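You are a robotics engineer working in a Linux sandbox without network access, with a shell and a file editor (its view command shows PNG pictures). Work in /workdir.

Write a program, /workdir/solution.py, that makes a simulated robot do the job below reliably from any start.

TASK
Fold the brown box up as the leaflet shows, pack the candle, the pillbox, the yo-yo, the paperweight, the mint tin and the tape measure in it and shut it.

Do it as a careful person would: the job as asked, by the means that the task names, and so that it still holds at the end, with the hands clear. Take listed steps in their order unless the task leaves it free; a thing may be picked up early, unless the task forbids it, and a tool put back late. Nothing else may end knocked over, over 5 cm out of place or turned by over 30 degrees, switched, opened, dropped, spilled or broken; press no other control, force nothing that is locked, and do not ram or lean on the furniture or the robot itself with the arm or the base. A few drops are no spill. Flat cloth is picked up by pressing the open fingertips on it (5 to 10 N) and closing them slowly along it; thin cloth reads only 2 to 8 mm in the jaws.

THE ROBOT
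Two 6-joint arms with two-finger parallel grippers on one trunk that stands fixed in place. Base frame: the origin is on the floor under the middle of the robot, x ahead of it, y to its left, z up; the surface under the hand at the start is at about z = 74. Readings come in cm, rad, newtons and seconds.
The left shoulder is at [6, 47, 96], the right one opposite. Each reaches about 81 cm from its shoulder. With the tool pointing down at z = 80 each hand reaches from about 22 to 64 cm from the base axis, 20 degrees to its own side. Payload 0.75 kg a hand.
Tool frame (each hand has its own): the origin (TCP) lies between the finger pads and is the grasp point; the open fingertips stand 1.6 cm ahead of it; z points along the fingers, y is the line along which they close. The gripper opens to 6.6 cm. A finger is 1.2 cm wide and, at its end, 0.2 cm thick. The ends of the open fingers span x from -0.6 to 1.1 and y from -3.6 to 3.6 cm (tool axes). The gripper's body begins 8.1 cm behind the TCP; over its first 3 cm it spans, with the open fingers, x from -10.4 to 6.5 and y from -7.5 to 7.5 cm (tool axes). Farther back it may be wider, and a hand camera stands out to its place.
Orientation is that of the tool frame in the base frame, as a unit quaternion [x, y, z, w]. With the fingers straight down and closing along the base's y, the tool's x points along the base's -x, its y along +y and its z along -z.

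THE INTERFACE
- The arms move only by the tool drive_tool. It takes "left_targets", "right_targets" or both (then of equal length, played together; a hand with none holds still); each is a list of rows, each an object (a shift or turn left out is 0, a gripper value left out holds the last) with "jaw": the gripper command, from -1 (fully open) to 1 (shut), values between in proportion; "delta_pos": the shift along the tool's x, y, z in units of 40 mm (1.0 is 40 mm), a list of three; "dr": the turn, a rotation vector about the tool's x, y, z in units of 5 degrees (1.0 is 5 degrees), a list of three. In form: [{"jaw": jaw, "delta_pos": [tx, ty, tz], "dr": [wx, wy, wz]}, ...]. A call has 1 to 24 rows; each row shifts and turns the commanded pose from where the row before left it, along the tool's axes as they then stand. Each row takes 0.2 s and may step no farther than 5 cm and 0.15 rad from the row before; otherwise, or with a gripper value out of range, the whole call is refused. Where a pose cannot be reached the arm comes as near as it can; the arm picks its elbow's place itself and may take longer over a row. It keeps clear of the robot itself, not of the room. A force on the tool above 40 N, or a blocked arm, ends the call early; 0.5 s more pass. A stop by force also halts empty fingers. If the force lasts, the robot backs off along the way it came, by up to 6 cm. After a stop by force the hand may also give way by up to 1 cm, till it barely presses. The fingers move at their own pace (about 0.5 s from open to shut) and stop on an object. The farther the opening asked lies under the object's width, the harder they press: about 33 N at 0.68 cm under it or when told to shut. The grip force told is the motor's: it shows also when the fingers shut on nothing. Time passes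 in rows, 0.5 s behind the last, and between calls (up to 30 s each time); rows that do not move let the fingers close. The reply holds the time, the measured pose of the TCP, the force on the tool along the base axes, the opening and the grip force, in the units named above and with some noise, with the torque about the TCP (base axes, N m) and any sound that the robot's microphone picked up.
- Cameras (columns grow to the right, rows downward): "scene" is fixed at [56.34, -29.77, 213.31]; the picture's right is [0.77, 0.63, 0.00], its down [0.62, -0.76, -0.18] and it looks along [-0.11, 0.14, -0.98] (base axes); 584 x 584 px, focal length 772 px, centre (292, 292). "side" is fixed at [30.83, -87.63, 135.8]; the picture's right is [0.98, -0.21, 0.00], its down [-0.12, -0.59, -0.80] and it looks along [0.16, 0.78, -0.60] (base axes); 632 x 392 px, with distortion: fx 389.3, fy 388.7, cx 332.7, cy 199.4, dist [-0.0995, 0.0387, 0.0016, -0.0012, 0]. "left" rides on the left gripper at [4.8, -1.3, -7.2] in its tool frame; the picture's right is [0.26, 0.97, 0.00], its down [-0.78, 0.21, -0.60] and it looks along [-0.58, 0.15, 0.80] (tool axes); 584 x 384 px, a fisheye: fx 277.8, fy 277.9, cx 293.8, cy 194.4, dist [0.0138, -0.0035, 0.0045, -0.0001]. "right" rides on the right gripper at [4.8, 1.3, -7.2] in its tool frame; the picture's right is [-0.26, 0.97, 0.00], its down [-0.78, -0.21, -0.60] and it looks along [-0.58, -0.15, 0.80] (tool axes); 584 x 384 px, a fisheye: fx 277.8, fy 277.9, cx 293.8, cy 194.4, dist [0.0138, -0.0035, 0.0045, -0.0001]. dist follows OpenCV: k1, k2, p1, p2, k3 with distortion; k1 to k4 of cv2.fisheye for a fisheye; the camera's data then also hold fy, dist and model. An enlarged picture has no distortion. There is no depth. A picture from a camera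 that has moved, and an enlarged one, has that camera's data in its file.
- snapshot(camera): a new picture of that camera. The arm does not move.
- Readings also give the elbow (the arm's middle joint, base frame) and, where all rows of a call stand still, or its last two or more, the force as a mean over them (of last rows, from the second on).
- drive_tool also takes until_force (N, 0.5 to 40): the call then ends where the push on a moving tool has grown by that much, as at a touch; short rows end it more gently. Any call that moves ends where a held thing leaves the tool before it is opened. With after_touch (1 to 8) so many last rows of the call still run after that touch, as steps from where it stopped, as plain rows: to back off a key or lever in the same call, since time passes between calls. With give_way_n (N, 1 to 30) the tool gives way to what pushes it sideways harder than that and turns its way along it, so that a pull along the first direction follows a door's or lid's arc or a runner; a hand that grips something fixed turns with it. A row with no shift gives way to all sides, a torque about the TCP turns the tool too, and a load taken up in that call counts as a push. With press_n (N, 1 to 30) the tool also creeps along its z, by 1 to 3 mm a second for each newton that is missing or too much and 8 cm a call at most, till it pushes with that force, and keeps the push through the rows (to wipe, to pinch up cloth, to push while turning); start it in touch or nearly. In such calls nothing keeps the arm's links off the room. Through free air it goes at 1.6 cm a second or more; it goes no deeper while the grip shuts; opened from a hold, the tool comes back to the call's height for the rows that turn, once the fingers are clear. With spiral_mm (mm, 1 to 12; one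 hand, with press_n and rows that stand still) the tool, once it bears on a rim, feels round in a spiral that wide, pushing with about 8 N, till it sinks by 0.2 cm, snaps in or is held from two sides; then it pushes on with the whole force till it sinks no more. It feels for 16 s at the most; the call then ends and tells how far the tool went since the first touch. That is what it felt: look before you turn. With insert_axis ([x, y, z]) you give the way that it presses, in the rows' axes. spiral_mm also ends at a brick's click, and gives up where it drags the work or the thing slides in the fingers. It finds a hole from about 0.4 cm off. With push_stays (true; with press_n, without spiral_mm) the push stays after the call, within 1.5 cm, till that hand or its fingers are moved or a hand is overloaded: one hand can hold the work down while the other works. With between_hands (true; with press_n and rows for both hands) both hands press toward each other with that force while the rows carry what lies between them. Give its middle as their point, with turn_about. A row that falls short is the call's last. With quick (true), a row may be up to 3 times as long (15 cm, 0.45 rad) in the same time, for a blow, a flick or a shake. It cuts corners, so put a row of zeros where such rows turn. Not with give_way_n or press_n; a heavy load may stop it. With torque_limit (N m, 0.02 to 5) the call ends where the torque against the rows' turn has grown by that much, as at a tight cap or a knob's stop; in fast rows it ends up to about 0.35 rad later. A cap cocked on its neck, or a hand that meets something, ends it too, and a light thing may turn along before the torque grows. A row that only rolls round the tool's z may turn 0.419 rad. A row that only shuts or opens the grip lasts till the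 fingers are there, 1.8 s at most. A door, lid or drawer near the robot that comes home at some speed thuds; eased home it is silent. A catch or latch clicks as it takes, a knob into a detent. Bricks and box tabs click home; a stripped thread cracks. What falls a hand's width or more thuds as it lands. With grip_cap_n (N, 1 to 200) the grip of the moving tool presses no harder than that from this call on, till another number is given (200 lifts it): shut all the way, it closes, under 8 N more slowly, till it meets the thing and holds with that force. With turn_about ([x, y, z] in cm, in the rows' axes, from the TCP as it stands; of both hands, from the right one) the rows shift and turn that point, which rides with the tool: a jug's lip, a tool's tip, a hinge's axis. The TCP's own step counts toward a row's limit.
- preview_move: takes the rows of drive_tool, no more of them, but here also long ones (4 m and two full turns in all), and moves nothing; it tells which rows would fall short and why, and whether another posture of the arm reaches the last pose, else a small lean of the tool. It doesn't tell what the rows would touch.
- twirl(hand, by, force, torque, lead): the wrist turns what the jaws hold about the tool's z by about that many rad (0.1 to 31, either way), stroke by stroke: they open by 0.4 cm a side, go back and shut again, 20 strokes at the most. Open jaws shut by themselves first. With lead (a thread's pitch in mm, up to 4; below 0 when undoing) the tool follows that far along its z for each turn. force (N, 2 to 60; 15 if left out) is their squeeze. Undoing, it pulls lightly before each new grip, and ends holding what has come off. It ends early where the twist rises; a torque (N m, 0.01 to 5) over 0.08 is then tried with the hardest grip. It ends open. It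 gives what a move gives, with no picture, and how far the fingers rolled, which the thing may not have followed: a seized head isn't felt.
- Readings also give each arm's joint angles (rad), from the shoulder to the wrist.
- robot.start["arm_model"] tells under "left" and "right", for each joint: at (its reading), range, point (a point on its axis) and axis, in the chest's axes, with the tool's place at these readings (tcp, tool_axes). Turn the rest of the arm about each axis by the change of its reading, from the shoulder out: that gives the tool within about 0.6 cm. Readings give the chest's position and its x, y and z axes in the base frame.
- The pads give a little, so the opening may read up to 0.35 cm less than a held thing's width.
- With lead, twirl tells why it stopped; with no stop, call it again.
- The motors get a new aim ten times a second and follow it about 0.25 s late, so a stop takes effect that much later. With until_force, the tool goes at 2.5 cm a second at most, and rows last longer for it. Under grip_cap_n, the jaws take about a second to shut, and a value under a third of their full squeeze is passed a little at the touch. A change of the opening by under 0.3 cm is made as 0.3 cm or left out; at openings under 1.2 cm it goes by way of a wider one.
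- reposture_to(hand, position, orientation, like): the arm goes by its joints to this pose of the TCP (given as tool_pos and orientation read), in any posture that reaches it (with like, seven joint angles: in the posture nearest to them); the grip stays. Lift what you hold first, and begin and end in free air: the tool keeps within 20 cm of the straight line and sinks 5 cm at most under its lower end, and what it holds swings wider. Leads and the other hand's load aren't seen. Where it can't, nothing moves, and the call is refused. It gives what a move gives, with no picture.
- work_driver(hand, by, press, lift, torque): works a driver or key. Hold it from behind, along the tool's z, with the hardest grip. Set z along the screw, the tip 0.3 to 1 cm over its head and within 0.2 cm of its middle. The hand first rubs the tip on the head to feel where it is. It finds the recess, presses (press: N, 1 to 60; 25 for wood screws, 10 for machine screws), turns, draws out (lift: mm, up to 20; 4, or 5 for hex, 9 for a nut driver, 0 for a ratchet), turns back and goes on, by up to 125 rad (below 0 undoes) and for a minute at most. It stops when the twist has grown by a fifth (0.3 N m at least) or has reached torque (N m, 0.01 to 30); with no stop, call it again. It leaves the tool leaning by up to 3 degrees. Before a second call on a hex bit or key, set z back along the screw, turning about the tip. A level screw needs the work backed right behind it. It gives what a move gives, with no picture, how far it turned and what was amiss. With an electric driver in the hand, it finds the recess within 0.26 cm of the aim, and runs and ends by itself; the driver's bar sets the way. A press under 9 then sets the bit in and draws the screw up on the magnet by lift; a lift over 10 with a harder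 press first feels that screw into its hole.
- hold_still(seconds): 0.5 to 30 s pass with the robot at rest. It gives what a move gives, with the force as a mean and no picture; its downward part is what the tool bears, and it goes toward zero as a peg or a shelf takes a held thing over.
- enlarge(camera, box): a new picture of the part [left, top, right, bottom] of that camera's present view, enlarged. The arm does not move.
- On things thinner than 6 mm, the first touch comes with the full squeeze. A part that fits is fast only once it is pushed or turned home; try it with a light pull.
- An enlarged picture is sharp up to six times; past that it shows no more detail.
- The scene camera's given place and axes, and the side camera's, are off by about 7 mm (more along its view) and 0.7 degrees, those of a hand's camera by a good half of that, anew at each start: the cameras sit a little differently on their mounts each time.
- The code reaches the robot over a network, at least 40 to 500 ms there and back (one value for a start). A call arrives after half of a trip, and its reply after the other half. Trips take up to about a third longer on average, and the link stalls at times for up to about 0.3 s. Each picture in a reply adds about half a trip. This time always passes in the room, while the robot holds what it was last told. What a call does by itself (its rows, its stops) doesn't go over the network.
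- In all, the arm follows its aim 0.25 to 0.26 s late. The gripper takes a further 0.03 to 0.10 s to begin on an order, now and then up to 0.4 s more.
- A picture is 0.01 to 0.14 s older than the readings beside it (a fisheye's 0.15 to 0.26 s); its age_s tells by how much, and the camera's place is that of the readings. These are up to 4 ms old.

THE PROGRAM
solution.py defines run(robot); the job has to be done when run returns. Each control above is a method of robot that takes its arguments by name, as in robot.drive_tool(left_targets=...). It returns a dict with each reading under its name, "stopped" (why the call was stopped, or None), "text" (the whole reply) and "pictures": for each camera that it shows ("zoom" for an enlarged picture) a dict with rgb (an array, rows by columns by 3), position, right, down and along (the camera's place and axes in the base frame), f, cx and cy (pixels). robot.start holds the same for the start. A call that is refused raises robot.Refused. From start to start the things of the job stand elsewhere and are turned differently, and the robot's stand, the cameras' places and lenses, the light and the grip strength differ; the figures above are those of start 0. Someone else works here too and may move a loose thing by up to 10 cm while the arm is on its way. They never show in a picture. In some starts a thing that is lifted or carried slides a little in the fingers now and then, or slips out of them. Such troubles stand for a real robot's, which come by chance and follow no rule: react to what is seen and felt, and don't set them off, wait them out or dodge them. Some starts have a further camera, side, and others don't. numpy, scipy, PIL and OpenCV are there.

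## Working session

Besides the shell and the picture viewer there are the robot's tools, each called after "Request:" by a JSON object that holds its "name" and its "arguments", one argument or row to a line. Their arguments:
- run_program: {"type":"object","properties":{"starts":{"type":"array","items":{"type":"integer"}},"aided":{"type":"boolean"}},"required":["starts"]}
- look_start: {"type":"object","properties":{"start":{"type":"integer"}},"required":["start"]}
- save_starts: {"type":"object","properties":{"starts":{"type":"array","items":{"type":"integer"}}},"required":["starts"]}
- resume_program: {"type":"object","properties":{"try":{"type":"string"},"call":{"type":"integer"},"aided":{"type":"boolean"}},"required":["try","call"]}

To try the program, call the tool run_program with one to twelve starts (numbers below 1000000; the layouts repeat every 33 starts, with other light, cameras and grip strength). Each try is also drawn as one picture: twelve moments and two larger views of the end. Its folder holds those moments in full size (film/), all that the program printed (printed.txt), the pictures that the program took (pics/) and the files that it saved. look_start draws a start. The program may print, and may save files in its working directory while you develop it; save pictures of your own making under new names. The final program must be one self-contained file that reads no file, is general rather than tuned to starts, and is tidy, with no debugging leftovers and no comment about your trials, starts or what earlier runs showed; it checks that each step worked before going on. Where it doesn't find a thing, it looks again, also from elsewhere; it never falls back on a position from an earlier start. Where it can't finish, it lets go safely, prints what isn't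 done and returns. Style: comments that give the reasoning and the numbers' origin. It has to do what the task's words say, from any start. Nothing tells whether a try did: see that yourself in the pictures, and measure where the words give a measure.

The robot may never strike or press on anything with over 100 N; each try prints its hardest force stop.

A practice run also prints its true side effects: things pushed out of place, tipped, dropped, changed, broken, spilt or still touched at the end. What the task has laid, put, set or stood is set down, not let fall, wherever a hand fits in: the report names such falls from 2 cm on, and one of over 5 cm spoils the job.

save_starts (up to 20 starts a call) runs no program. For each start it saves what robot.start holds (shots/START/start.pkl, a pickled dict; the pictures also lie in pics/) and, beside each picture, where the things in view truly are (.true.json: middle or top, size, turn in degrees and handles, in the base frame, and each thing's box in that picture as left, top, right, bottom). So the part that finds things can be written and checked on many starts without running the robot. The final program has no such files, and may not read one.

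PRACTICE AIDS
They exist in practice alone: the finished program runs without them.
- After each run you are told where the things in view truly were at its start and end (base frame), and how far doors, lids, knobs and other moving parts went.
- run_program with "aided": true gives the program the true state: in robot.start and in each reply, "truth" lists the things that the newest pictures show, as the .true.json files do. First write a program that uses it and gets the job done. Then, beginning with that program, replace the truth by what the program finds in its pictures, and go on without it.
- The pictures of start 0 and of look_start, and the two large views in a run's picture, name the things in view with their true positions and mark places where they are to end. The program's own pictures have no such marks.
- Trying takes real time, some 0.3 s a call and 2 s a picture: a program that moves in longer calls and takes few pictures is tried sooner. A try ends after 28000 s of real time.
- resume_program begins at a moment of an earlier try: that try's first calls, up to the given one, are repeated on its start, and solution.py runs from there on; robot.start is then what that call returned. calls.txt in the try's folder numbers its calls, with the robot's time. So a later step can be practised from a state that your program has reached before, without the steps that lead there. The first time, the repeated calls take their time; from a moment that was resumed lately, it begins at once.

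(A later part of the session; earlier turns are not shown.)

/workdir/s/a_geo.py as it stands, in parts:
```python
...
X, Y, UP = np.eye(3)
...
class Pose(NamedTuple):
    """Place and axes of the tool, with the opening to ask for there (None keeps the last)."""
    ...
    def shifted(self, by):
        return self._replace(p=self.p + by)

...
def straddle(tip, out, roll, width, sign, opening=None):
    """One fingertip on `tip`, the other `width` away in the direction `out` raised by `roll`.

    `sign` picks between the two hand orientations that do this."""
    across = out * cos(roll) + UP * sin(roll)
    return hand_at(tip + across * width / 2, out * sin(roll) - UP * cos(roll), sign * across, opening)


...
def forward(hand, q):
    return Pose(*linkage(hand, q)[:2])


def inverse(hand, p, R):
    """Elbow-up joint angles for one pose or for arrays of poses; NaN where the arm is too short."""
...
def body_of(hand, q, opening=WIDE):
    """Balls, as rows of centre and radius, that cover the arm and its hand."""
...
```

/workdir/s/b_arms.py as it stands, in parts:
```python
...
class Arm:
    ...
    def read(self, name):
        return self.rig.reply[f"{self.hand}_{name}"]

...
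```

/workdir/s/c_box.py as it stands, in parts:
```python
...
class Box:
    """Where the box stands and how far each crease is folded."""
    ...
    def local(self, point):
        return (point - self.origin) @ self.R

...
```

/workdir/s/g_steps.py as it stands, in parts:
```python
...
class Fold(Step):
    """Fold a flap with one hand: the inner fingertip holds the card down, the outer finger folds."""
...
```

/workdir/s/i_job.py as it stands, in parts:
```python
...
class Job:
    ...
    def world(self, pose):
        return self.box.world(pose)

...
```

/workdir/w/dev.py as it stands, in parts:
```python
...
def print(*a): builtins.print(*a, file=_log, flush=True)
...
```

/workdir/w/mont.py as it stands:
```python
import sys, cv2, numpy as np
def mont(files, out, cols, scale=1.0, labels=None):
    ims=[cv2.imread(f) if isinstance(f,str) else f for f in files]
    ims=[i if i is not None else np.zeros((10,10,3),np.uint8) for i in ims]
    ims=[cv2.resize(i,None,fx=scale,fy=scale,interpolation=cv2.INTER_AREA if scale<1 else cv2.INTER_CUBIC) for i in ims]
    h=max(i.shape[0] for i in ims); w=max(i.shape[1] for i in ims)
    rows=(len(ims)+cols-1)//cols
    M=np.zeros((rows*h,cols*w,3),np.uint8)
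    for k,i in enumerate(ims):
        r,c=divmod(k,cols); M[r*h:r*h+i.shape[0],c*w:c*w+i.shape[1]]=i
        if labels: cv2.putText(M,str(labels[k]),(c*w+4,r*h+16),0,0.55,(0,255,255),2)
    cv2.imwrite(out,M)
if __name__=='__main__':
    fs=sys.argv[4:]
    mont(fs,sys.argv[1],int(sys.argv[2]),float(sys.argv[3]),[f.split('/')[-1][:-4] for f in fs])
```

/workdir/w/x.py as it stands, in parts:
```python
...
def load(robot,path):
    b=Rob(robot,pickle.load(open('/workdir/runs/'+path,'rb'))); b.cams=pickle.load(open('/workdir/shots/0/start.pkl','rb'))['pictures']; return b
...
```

```bash
cd /workdir; ls runs/070_start1/pics | tail -16; cat w/load.py; awk '$2=="" || 1' runs/070_start4/trace.txt | grep " l " | tail -3 | cut -c1-200; tail -8 runs/070_start4/trace.txt | cut -c1-200
```

```text
626_zoom.json
626_zoom.png
627_right.json
627_right.png
629_scene.json
629_scene.png
630_zoom.json
630_zoom.png
631_right.json
631_right.png
633_scene.json
633_scene.png
634_zoom.json
634_zoom.png
635_right.json
635_right.png
import pickle,json,glob,sys,time,os
for f in sorted(glob.glob('/workdir/s/*.py')): exec(compile(open(f).read(),f,'exec'))
sys.path.insert(0,'/workdir/w'); from mont import mont
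np.set_printoptions(precision=2,suppress=True,linewidth=200)
def bodies_of(r): return np.concatenate([body_of(h,vec(*r[h+'_joint angles'])[[0,1,3,4,5,6]],r[h+'_width']) for h in('right','left')])
def start(s):
    st=pickle.load(open(f'/workdir/shots/{s}/start.pkl','rb'))
    T={t['name']:t for f in glob.glob(f'/workdir/shots/{s}/pics/*.true.json') for t in json.load(open(f))['things']}
    return st,T
def draw(cam,box,scale=1):
    im=cv2.resize(np.ascontiguousarray(cam.image[...,::-1]).astype(np.uint8),None,fx=scale,fy=scale); L=Lines(cam,box)
    for u,p,s in zip(L.pixels,L.polarity,L.support(1)):
        cv2.circle(im,tuple(int(k) for k in((u+.5)*scale-.5)*16),10,((0,255,0) if p else(255,255,0)) if s>.45 else ((0,0,255) if p else(255,0,255)),-1,shift=4)
    return im
def rec(f):
    d=pickle.load(open(f,'rb')); k=d['cam']; d['c']=Camera(k['raw'],k['bodies']).placed(k['p'],k['R']); d['b']=Box(*d['box']); k=d.get('slant'); d['s']=k and Camera(k['raw'],k['bodies']).placed(k['p'],k['R']); return d
79 88 l 1  [ 5. 17. 10.] e [ 0.04 -0.04  0.02] F [-6. 14.  2.] p0 w6.6/6.61 f0.0 way [ 0  1 -1  1  1 -1] t [ 0.  -0.2  0.3]
115 152 l 2  [ 6.6  17.12  9.8 ] e [ 0.04  0.03 -0.04] F [-4.  6.  3.] p0 w6.6/6.61 f0.0 way [ 0  1 -1  1  1 -1] t [0. 0. 0.]
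116 153 l 5  [ 5.2  17.98 19.31] e [ 0.08  0.1  -0.61] F [ 2. -0. -7.] p0 w6.6/6.61 f0.2 way [ 1 -1 -1  1  1 -1] t [0. 0. 0.]
320 483 r 2  [6.59 7.89 0.47] e [ 0.03 -0.34 -0.11] F [-4. -4.  4.] p0 w5.0/5.07 f1.0 way [ 1  1  1  1 -1  1] t [ 0.   0.  -0.3]
321 488 r 20 Q [-6.12  2.43 16.4 ] e [-0.03 -0.13  0.13] F [ 5. 10. -1.] p0 w6.6/6.55 f0.1 way [ 1 -1  1 -1 -1  1] t [ 0.   0.  -0.2]
322 490 r 8 Q [-10.67  -1.19  18.  ] e [-0.06 -0.15  0.2 ] F [ 4. 10. -1.] p0 w6.6/6.55 f0.0 way [ 1 -1  1 -1 -1  1] t [ 0.   0.  -0.2]
325 495 r 20 Q [-0.4  14.68  9.98] e [-5.5  -8.63  6.41] F [-5. -9. -2.] p0 w6.6/6.55 f0.1 way [-1  1 -1  1  1 -1] t [ 0.   0.  -0.1]
327 498 r 9 Q [-10.36  -0.74  18.  ] e [ 0.16  0.12 -0.34] F [ 4. 10. -2.] p0 w6.6/6.55 f0.0 way [ 1 -1  1 -1 -1  1] t [0. 0. 0.]
330 502 r 20 Q [-0.42 14.68 10.02] e [-5.83 -8.74  6.05] F [-5. -8. -1.] p0 w6.6/6.55 f0.0 way [-1  1 -1  1  1 -1] t [0. 0. 0.]
332 506 r 9 Q [-10.33  -0.71  18.  ] e [ 0.15  0.13 -0.19] F [ 4. 10. -1.] p0 w6.6/6.55 f0.0 way [ 1 -1  1 -1 -1  1] t [0. 0. 0.]
335 510 r 20 Q [-0.42 14.68 10.06] e [-5.68 -8.69  5.99] F [-5. -8. -1.] p0 w6.6/6.55 f0.1 way [-1  1 -1  1  1 -1] t [0. 0. 0.]
```

```bash
cd /workdir; ls runs/070_start1/pics | tail -44 | grep png | tr '\n' ' '; P=runs/070_start1/pics; python3 w/mont.py w/m.png 3 0.8 $(ls $P/*.png | tail -17 | head -9)
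```

```text
544_right.png 547_zoom.png 564_zoom.png 565_right.png 568_zoom.png 580_zoom.png 581_right.png 583_zoom.png 600_zoom.png 601_right.png 603_zoom.png 622_zoom.png 623_right.png 625_scene.png 626_zoom.png 627_right.png 629_scene.png 630_zoom.png 631_right.png 633_scene.png 634_zoom.png 635_right.png 
```

View /workdir/w/m.png

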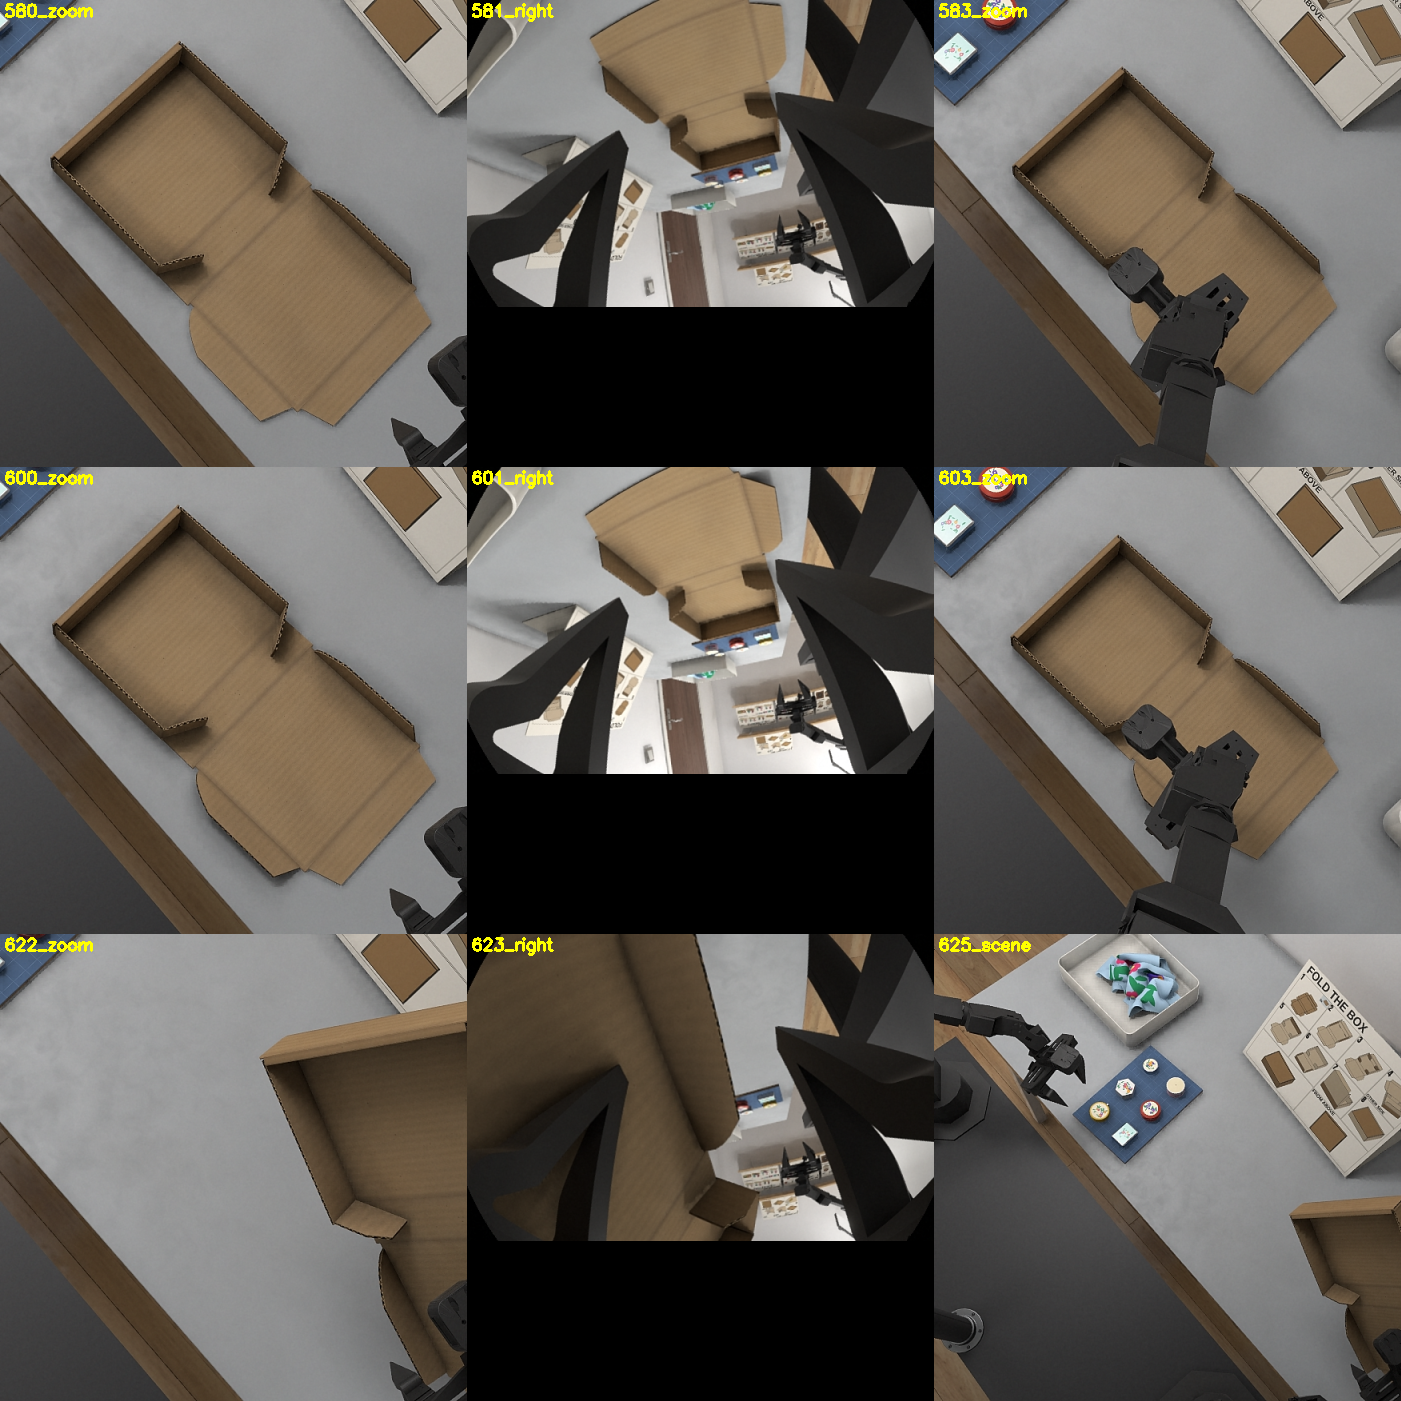

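```bash
cd /workdir; cat s/h_pack.py | sed -n 95,347p; cat w/ed.py; cat w/mock.py | head -70
```

```text
    def find(self, kinds, allowed, support):
        """The things that show, by name; `support` gives the height of the surface under a point."""
        matches = {kind.name: self.match(kind) for kind in kinds}
        free, found, kinds = allowed.copy(), {}, list(kinds)
        while kinds:
            kind = max(kinds, key=lambda k: (matches[k.name][0] * free).max())      # the surest match goes first
            kinds = [other for other in kinds if other is not kind]
            score, heading = matches[kind.name]
            cell = np.unravel_index((score * free).argmax(), free.shape)
            self.scores = {**getattr(self, "scores", {}), kind.name: (score * free).max()}
            if score[cell] * free[cell] > 0.5:       # the things score 0.65 or more, stray edges up to 0.45
                seen = vec(*self.grid.xy[cell], self.z)
                free &= np.linalg.norm(self.grid.xy - seen[:2], axis=-1) > 3.2
                sight, foot = seen - self.camera.p, support(seen)
                middle = self.camera.p + sight * (foot + kind.height - self.camera.p[2]) / sight[2]
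                found[kind.name] = Thing(kind, vec(*middle[:2], foot), heading[cell])
        return found


# ------------------------------------------------------------------------------------------------- packing

PITCHES = np.arange(-50, 51, 5)     # a hand reaches farther by leaning about its closing line
HEADINGS = np.arange(0, 360, 15)


def grips_on(foot, headings, pitches):
    """Tool places and axes, by heading and pitch, that put the middle of the pads 1 cm over a thing's foot."""
    R = turn(UP, headings)[:, None] @ np.c_[Y, X, -UP] @ turn(Y, pitches)
    return foot + 1.05 * UP - R @ vec(0.25, 0, TIP - 0.6), R


def grip_on(foot, heading, pitch):
    return Pose(*(k[0, 0] for k in grips_on(foot, [heading], [pitch])))


def turn_between(a, b, period=360):
    return (b - a + period / 2) % period - period / 2


def cell_of(box, kind):
    return box.point(vec(*kind.cell, CARD))


class Move(NamedTuple):
    hand: str
    pick: Pose
    raised: Pose
    over: Pose
    put: Pose
    packs: bool     # whether it ends in the box


class Transfer:
    """Plans how a thing gets to its cell: at once, or to a stop from which the right hand can take it on.

    A hand leans alike where it takes the thing and where it sets it down, so the thing stays level."""

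    def __init__(self, job, thing, others, shunned):
        """`shunned` are the headings at which a grip on this thing has failed."""
        self.job, self.thing, self.kind = job, thing, thing.kind
        clutter = np.concatenate([job.box.edges()] + [other.rim() for other in others])
        self.clutter = clutter[clutter[:, 2] > TABLE + 0.6]
        self.headings = thing.heading + np.arange(0, 360, self.kind.period or 15)
        self.opening = min(self.kind.width + (0.9 if job.box.holds(thing.foot) else 2), WIDE)
        doubt = sum((abs(turn_between(k, self.headings, 180)) < 35 for k in shunned), 0 * self.headings)
        self.picks = {hand: self.room_at(hand, thing.foot, self.headings, self.opening) for hand in SIDE}
        self.doubt = 0.3 * doubt

    def room_at(self, hand, foot, headings, opening=None):
        """By heading and pitch, the room that arm and hand have there; to set the thing down if no opening."""
        p, R = grips_on(foot, headings, PITCHES)
        near = self.clutter[np.linalg.norm(self.clutter - foot, axis=1) < 15]
        x, y, z = np.moveaxis((near - p[..., None, :]) @ R, -1, 0)
        # The fingers are wedges that thicken by these slopes from their tips; the gripper's body follows them.
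        back, span = TIP - z, (opening or self.kind.width + 0.8) / 2 + 0.15
        fingers = np.maximum.reduce([-0.2 - 0.355 * back - x, x - 0.75 - 0.22 * back, abs(y) - span - 0.44 * back, -back])
        body = np.maximum.reduce([abs(x + 2.1) - 8.6, abs(y) - 7.5, 8.2 - back])
        room = np.minimum(fingers, body).min(-1, initial=9)
        if opening is None:
            beside = abs((near - foot) @ turn(UP, headings))[..., :2] - vec(self.kind.width, self.kind.length) / 2
            room = np.minimum(room, beside.max(-1).min(-1, initial=9)[:, None])
        outline = outline_of(p, R)
        tall = self.job.room.clearance(np.maximum(outline, (-np.inf, -np.inf, TABLE + THING_TOP + 1))).min(-1)
        over_board = outline[..., HAND_OUTLINE[:, 2] < 0, 2].min(-1) - TABLE - BOARD_TOP
        arm = np.minimum(ease(hand, p, R), 3 * over_board - 1)
        return np.minimum.reduce([room, tall / 2 + 0.1, np.where(arm > 0, 0.3 + arm / 3, arm - 1)])

    def best(self, hand, feet, headings, worth, packs):
        """The roomiest move to one of the places; `worth` caps the merit of each place and heading."""
        picks = self.picks[hand]
        if picks.max() < -0.5 or not len(feet):
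            return None
        puts = np.minimum([self.room_at(hand, foot, headings) for foot in feet], worth[..., None])
        room = np.minimum(picks[:, None, None], puts)
        twist = abs(turn_between(self.headings[:, None], headings))
        merit = room - abs(PITCHES) / 100 - (twist / 900 + self.doubt[:, None])[:, None, :, None]
        # A wall gives way by half a cm. Into the box the hand leans less, since it is less exact when it leans.
        merit[(room < -0.5) | (packs & (abs(PITCHES) > 25))] = -np.inf
        for index in np.argsort(-merit, axis=None)[:min(300, np.isfinite(merit).sum())]:
            taken, place, left, pitch = np.unravel_index(index, merit.shape)
            pick = grip_on(self.thing.foot, self.headings[taken], PITCHES[pitch])
            put = grip_on(feet[place], headings[left], PITCHES[pitch])
            # It is carried just clear of what lies along its way, so that it cannot fall far.
            way = np.linspace(self.thing.foot, feet[place], 12)
            beneath = np.linalg.norm((self.clutter[:, None] - way)[..., :2], axis=-1).min(1) < 6
            height = self.clutter[beneath, 2].max(initial=TABLE + BOARD_TOP) + 1.5
            raised, over = pick.shifted((height - way[0, 2]) * UP), put.shifted((height - way[-1, 2]) * UP)
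            if reaches(hand, self.job.arms[hand].straight(raised, over, put, start=pick), -0.3):
                return Move(hand, pick.opened(self.opening), raised, over, put, packs)
        return None

    def stops(self):
        """Free, level places on the table or the board, where both hands come near."""
        room = self.job.room
        feet = Grid((24, -24), (54, 24), 2).points(TABLE).reshape(-1, 3)
        off_board = room.grid.look_up(room.off_board, feet)
        feet[:, 2] += BOARD_TOP * (off_board < 0)
        x, y, _ = self.job.box.local(feet).T
        apart = np.linalg.norm((feet[:, None] - self.clutter)[..., :2], axis=-1).min(1)
        return feet[(abs(off_board) > 3.3) & (room.support(feet) > 4) & (apart > 5)
                    & ((y > HALF_DEPTH) | (abs(x) > HALF_WIDTH))]

    def plan(self):
        box = self.job.box
        cell, across = cell_of(box, self.kind), box.yaw + vec(90, -90)
        # It may stand a little off its cell where a neighbour crowds it.
        nudges = np.array([(x, y, 0) for x in (0, -0.35, 0.35) for y in (0, -0.3, 0.3)])
        cells, worth = cell + nudges @ box.R.T, 0.6 - 0.5 * np.linalg.norm(nudges, axis=1)[:, None]
        by_ends = self.kind.width > self.kind.length
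        for hand in SIDE:
            move = not by_ends and self.best(hand, cells, across, worth, True)
            if move:
                return move
        feet, into_cell = self.stops(), np.max([self.room_at("right", k, across) for k in cells], (0, 1))
        fits = (into_cell > -0.5) & (abs(PITCHES) <= 25)
        onward = np.array([(np.minimum(self.room_at("right", foot, HEADINGS, WIDE), into_cell + 1)
                            - abs(PITCHES) / 50)[:, fits].max(1, initial=-9) for foot in feet])
        alike = range(90 * by_ends, 360, self.kind.period or 15)
        onward = np.max([np.roll(onward.reshape(-1, len(HEADINGS)), k // 15, 1) for k in alike], 0)
        useful = onward.max(1) > 0
        for hand in ("left", "right"):
            move = self.best(hand, feet[useful], HEADINGS, onward[useful], False)
            if move:
                return move
        return None


class Pack(Step):
    """Each try looks for the things anew and makes one move."""
    tries = 32
    SQUEEZE = 15        # several times what the heaviest thing needs, and harmless to the tin

    def __init__(self):
        self.waiting, self.loose = list(KINDS), True
        self.set_in, self.unseen = set(), []
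        self.shunned = {kind.name: [] for kind in KINDS}
        stop = vec(-2, HALF_DEPTH + 6.5, 0)
        self.wants = [Need("right", {k: [grip_on(vec(*kind.cell, CARD), k, 0) for kind in KINDS] for k in (90, -90)}),
                      Need("right", {k: [grip_on(stop, k, 0)] for k in (0, 90, 180, 270)}),
                      Need("left", {(k, pitch): [grip_on(stop, k, pitch)] for k in (0, 45, 180, 225) for pitch in (-20, 0, 20)})]

    @property
    def name(self):
        return "packing the " + ", the ".join(kind.name for kind in self.waiting or KINDS)

    def done(self, job):
        return not self.waiting

    def will_do(self, job):
        return not self.loose

    def needs(self, box):
        return self.wants

    def run(self, job):
        things = job.find_things()
        # A thing that fell into the box is set down anew, wherever it landed.
        self.waiting = [kind for kind in KINDS if kind.name not in self.set_in or kind.name not in things
                        or np.linalg.norm(things[kind.name].foot - cell_of(job.box, kind)) > 0.9]
        self.loose = not all(kind.name in things and job.box.holds(things[kind.name].foot) for kind in KINDS)
        for name in (kind.name for kind in self.waiting if kind.name in things):
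            others = [thing for other, thing in things.items() if other != name]
            for thing in [things[name]] + [things[name].crosswise()] * (things[name].kind.period == 180):
                move = Transfer(job, thing, others, self.shunned[name]).plan()
                if move:
                    self.set_in.discard(name)
                    self.bring(job, thing, self.take(job, thing, move))
                    return
        if self.waiting:
            raise Snag("no way is found to the things that are left")

    def take(self, job, thing, move):
        """Returns the move, corrected by what the hand's camera sees from close by."""
        arm, kind = job.arms[move.hand], thing.kind
        arm.cap = 200
        arm.travel(move.pick.shifted(4.8 * UP), job.headroom())
        view = TopView(job.hand_view(arm)[0], thing.foot[:2] - 7, thing.foot[:2] + 7, thing.foot[2] + kind.height)
        near = np.linalg.norm(view.grid.xy - thing.foot[:2], axis=-1) < 1.2
        seen = view.find([kind], near, lambda point: thing.foot[2]).get(kind.name)
        if seen:
            twist = turn(UP, np.clip(turn_between(thing.heading, seen.heading, kind.period or 1), -10, 10))
            pick, raised = (k.turned(twist, thing.foot).shifted(seen.foot - thing.foot) for k in move[1:3])
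            move = move._replace(pick=pick, raised=raised)
        elif not any(np.linalg.norm(thing.foot - foot) < 0.5 for foot in self.unseen):
            self.unseen.append(thing.foot)      # if the scene camera sees it there again, it is believed
            raise Snag(f"the {kind.name} is not where it was")
        self.shunned[kind.name].append(np.degrees(np.arctan2(move.pick.R[1, 1], move.pick.R[0, 1])))
        self.lower(arm, move.pick, kind.height + 0.3, kind.height - 1.3)
        if not -0.5 < arm.grip(0, cap=self.SQUEEZE) - kind.width < 0.25:
            raise Snag(f"the grip on the {kind.name} is amiss")
        self.shunned[kind.name].pop()
        return move

    @staticmethod
    def lower(arm, pose, clear, probe):
        """Go down from `clear` over the pose; at `probe` over it, a hand that met something has only touched it."""
        arm.line(pose.shifted(clear * UP), step=1.5)
        arm.settle(0.1, 2)
        arm.line(pose.shifted(probe * UP), step=0.8)
        if arm.pose().p[2] > arm.goal.p[2] + 0.45:
            raise Snag("something is in the way")
        arm.line(pose, step=0.5)

    def bring(self, job, thing, move):
        arm, kind, over, put = job.arms[move.hand], thing.kind, move.over, move.put
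        arm.loaded = True
        try:
            arm.line(move.raised, step=1.5)
            for _ in range(3):
                arm.line(over, step=2)
                before = job.box
                if not (move.packs and job.box_has_moved()):
                    break
                over, put = (job.world(before.own(k)) for k in (over, put))
            self.set_down(arm, kind, put)
        except Snag:
            if arm.read("width") > kind.width - 1:      # it is still held, and goes back to where it stood
                arm.line(arm.goal.shifted((over.p - arm.goal.p) * UP), move.raised, step=2)
                self.set_down(arm, kind, move.pick.opened(None))
            raise
        finally:
            arm.loaded = False
        if move.packs:
            self.set_in.add(kind.name)

    def set_down(self, arm, kind, pose):
        self.lower(arm, pose.shifted(-0.1 * UP), 3.4, 1.0)
        if arm.read("width") < kind.width - 1:
            raise Snag(f"the {kind.name} has slipped")
        arm.loaded = False
        arm.grip(kind.width + 0.8, cap=self.SQUEEZE)
        arm.line(pose.shifted(5 * UP), step=1.2)
def sub(path,a,b):
    path='/workdir/'+path; s=open(path).read(); assert s.count(a)==1,(path,a,s.count(a)); open(path,'w').write(s.replace(a,b))
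def cut(path,a,b,new):
    path='/workdir/'+path; s=open(path).read(); assert s.count(a)==1,(a,s.count(a)); i=s.index(a); j=s.index(b,i) if b else len(s); open(path,'w').write(s[:i]+new+s[j:])
exec(open('/workdir/w/load.py').read())
DEAD_BAND=DEAD_BAND*0; DEAD_BAND_PER_SAG=DEAD_BAND; SOFTNESS=SOFTNESS*0
class Robot:
    class Refused(Exception): pass
    def __init__(s,st):
        s.start=st; s.r=dict(st); s.t=0; s.n=0; s.worst={}; s.tag=''; s.room=None
    def drive_tool(s,quick=False,grip_cap_n=None,**k):
        (key,rows),=k.items(); h=key[:-8]; p,R=s.cmd[h]; assert 1<=len(rows)<=24
        for r in rows:
            d=vec(*r['delta_pos'])*4; w=np.radians(vec(*r['dr'])*5); m=3 if quick else 1; assert np.linalg.norm(d)<=5*m and np.linalg.norm(w)<=.15*m
            p=p+R@d; R=R@spin(w); e=ease(h,p,R); c=s.room.clearance(outline_of(p,R)).min() if s.room else 9
            o=s.worst.get(s.tag,(9,9)); s.worst[s.tag]=(min(o[0],e),min(o[1],c))
        s.cmd[h]=(p,R); q=inverse(h,p,R); q=q+sag_of(h,q); p,R=forward(h,q)[:2]; s.t+=.2*len(rows)+.8; s.n+=1
        s.r.update({h+'_tool_pos':p,h+'_orientation':Rotation.from_matrix(R).as_quat(),h+'_joint angles':np.insert(q,2,0),h+'_width':(1-r['jaw'])*3.3,h+'_ft_force':[0,0,35],'stopped':None,'text':'','time_s':s.t}); return s.r
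    def hold_still(s,seconds): s.t+=seconds; return s.r
class Mock(Job):
    def survey(s):
        t=s.T['brown box']; s.box=s.blank=Box((*t['centre'][:2],74),t['yaw']%360-180); s.overviews=[s.whole]; s.map_room(); s.rig.robot.room=s.room
    def calibrate(s,arm):
        ps=[eased(arm.hand,s.world(k),spare=1) for k in view_poses(arm.hand)]; ok=[p for p in ps if s.room.ease(arm.hand,p.p,p.R)>=0]; s.log.append(f'cal{len(ok)}'); s.rig.robot.tag='cal'
        for p in ok: arm.travel(p)
    def box_has_moved(s): return False
    def find_things(s):
        if not hasattr(s,'things'): s.things={k.name:Thing(k,vec(*s.T[k.name]['centre'][:2],74.9),s.T[k.name]['yaw']+90*(k.period==60)) for k in KINDS}
        s.things={n:(t._replace(foot=cell_of(s.box,t.kind),heading=s.box.yaw+90) if n in s.step.set_in else t) for n,t in s.things.items()}
        return dict(s.things)
    def way(s,need):
        w=super().way(need); e=place_of(s.room,s.box).ease(need.hand,need.ways[w])[0]
        if e<0: s.log.append(f'[{s.rig.robot.tag} {e:.1f}]')
        return w
    def work_through(s,step,later):
        s.step=step; s.rig.robot.tag=type(step).__name__[:6]+''.join(w[0] for w in step.name.split()[-3:]); super().work_through(step,later)
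    def look(s,hinges=()):
        s.clear_view(s.surround(1),s.right); A=s.box.angles; st=getattr(s,'step',None)
        if not hinges: return
        if isinstance(st,Fold): h=hinges[0]; A[h]=17 if A[h]<9 else 37 if A[h]<30 and st.bend_to>100 else st.wanted+6
        elif isinstance(st,Ear): A[hinges[1]]=65
        elif isinstance(st,RaiseFront): A.update({'front wall':41,'wall top':30})
        elif isinstance(st,RollFront): A.update(ROLLED); s.rig.clicks=2
        elif isinstance(st,BackEars): A.update({h:92 for h in hinges})
        elif isinstance(st,RaiseBack): A['back wall']=30
        elif isinstance(st,Shut): A.update({'back wall':90,'lid':90})
_c=Carry.run
def cr(self,job,place):
    job.log.append(f'{job.rig.robot.tag}>({place.origin[0]:.0f},{place.origin[1]:.0f},{place.yaw:.0f})'); t=job.rig.robot.tag; job.rig.robot.tag='carry'; _c(self,job,place); job.rig.robot.tag=t
Carry.run=cr
def take(self,job,thing,move):
    a=job.arms[move.hand]; a.travel(move.pick.shifted(4.8*UP),job.headroom()); a.line(move.pick); a.line(move.raised,move.over,move.put); a.line(move.put.shifted(5*UP))
    R=move.put.R@move.pick.R.T; foot=move.put.p+R@(thing.foot-move.pick.p); old=job.things[thing.kind.name]; job.things[thing.kind.name]=Thing(old.kind,foot,old.heading+np.degrees(rotation_vector(R)[2]))
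    job.log.append(f"{thing.kind.name[0]}{move.hand[0].upper()}{np.degrees(np.arccos(min(-move.pick.R[2,2],1))):.0f}"+('' if move.packs else f'({foot[0]:.0f},{foot[1]:.0f})'))
    if move.packs: self.set_in.add(thing.kind.name)
_pl=Transfer.plan
Pack.take=take; Pack.bring=lambda *a:None; Pack.tries=15
if __name__=='__main__':
  for n in map(int,sys.argv[1:]):
    st,T=start(n); r=Robot(st); j=Mock(r); j.T=T; r.cmd={a.hand:a.sent[:2] for a in j.rig.arms}; j.log=[]; t0=time.time(); j.run()
    print(n,f't{r.t:.0f} n{r.n} cpu{time.time()-t0:.0f}',' '.join(k for k in j.log if k!='cal8' and not re.match('[cpymt][LR]',k)),'maxpitch',max([int(re.match(r'..(\d+)',k)[1]) for k in j.log if re.match(r'[cpymt][LR]\d',k)],default=-1),'| BAD',' '.join(f'{k}:{a:.1f}/{b:.1f}' for k,(a,b) in r.worst.items() if a<-.8 or b<0 and k[:4]!='Pack'))
```

```bash
cd /workdir; cat > w/t13.py <<'E'
exec(open('/workdir/w/load.py').read())
s=pickle.load(open('runs/070_start4/state_324.pkl','rb')); box=Box(*s['box']); L=Pose(*s['left'][2]); R0=Pose(*s['right'][2])
bl=body_of('left',inverse('left',L.p,L.R))
f=Fold("wall top",16,12,58)
for sign in (1,-1):
  P=box.world(straddle(f.flap.hinge,Y,-6,6.6,sign)).shifted(9*UP); a,b=inverse('right',R0.p,R0.R),inverse('right',P.p,P.R)
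  for k in np.linspace(0,1,8):
    q=a+(b-a)*k; br=body_of('right',q); d=np.linalg.norm(br[:,None,:3]-bl[:,:3],axis=-1)-br[:,None,3]-bl[:,3]
    print(sign,round(k,2),box.local(forward('right',q).tips),d.min().round(1))
E
python3 w/t13.py
```

```text
1 0.0 [-10.36  -0.74  18.  ] 3.7
1 0.14 [-8.64  2.04 17.73] 0.4
1 0.29 [-6.98  4.79 17.03] -2.1
1 0.43 [-5.37  7.48 15.94] -4.8
1 0.57 [-3.84 10.06 14.53] -6.3
1 0.71 [-2.42 12.51 12.83] -5.5
1 0.86 [-1.13 14.76 10.9 ] -6.4
1 1.0 [ 0.   16.78  8.81] -7.7
-1 0.0 [-10.36  -0.74  18.  ] 3.7
-1 0.14 [-8.64  2.04 17.73] 1.2
-1 0.29 [-6.98  4.79 17.03] -3.1
-1 0.43 [-5.37  7.48 15.94] -5.7
-1 0.57 [-3.84 10.06 14.53] -6.3
-1 0.71 [-2.42 12.51 12.83] -5.5
-1 0.86 [-1.13 14.76 10.9 ] -6.4
-1 1.0 [ 0.   16.78  8.81] -7.7
```

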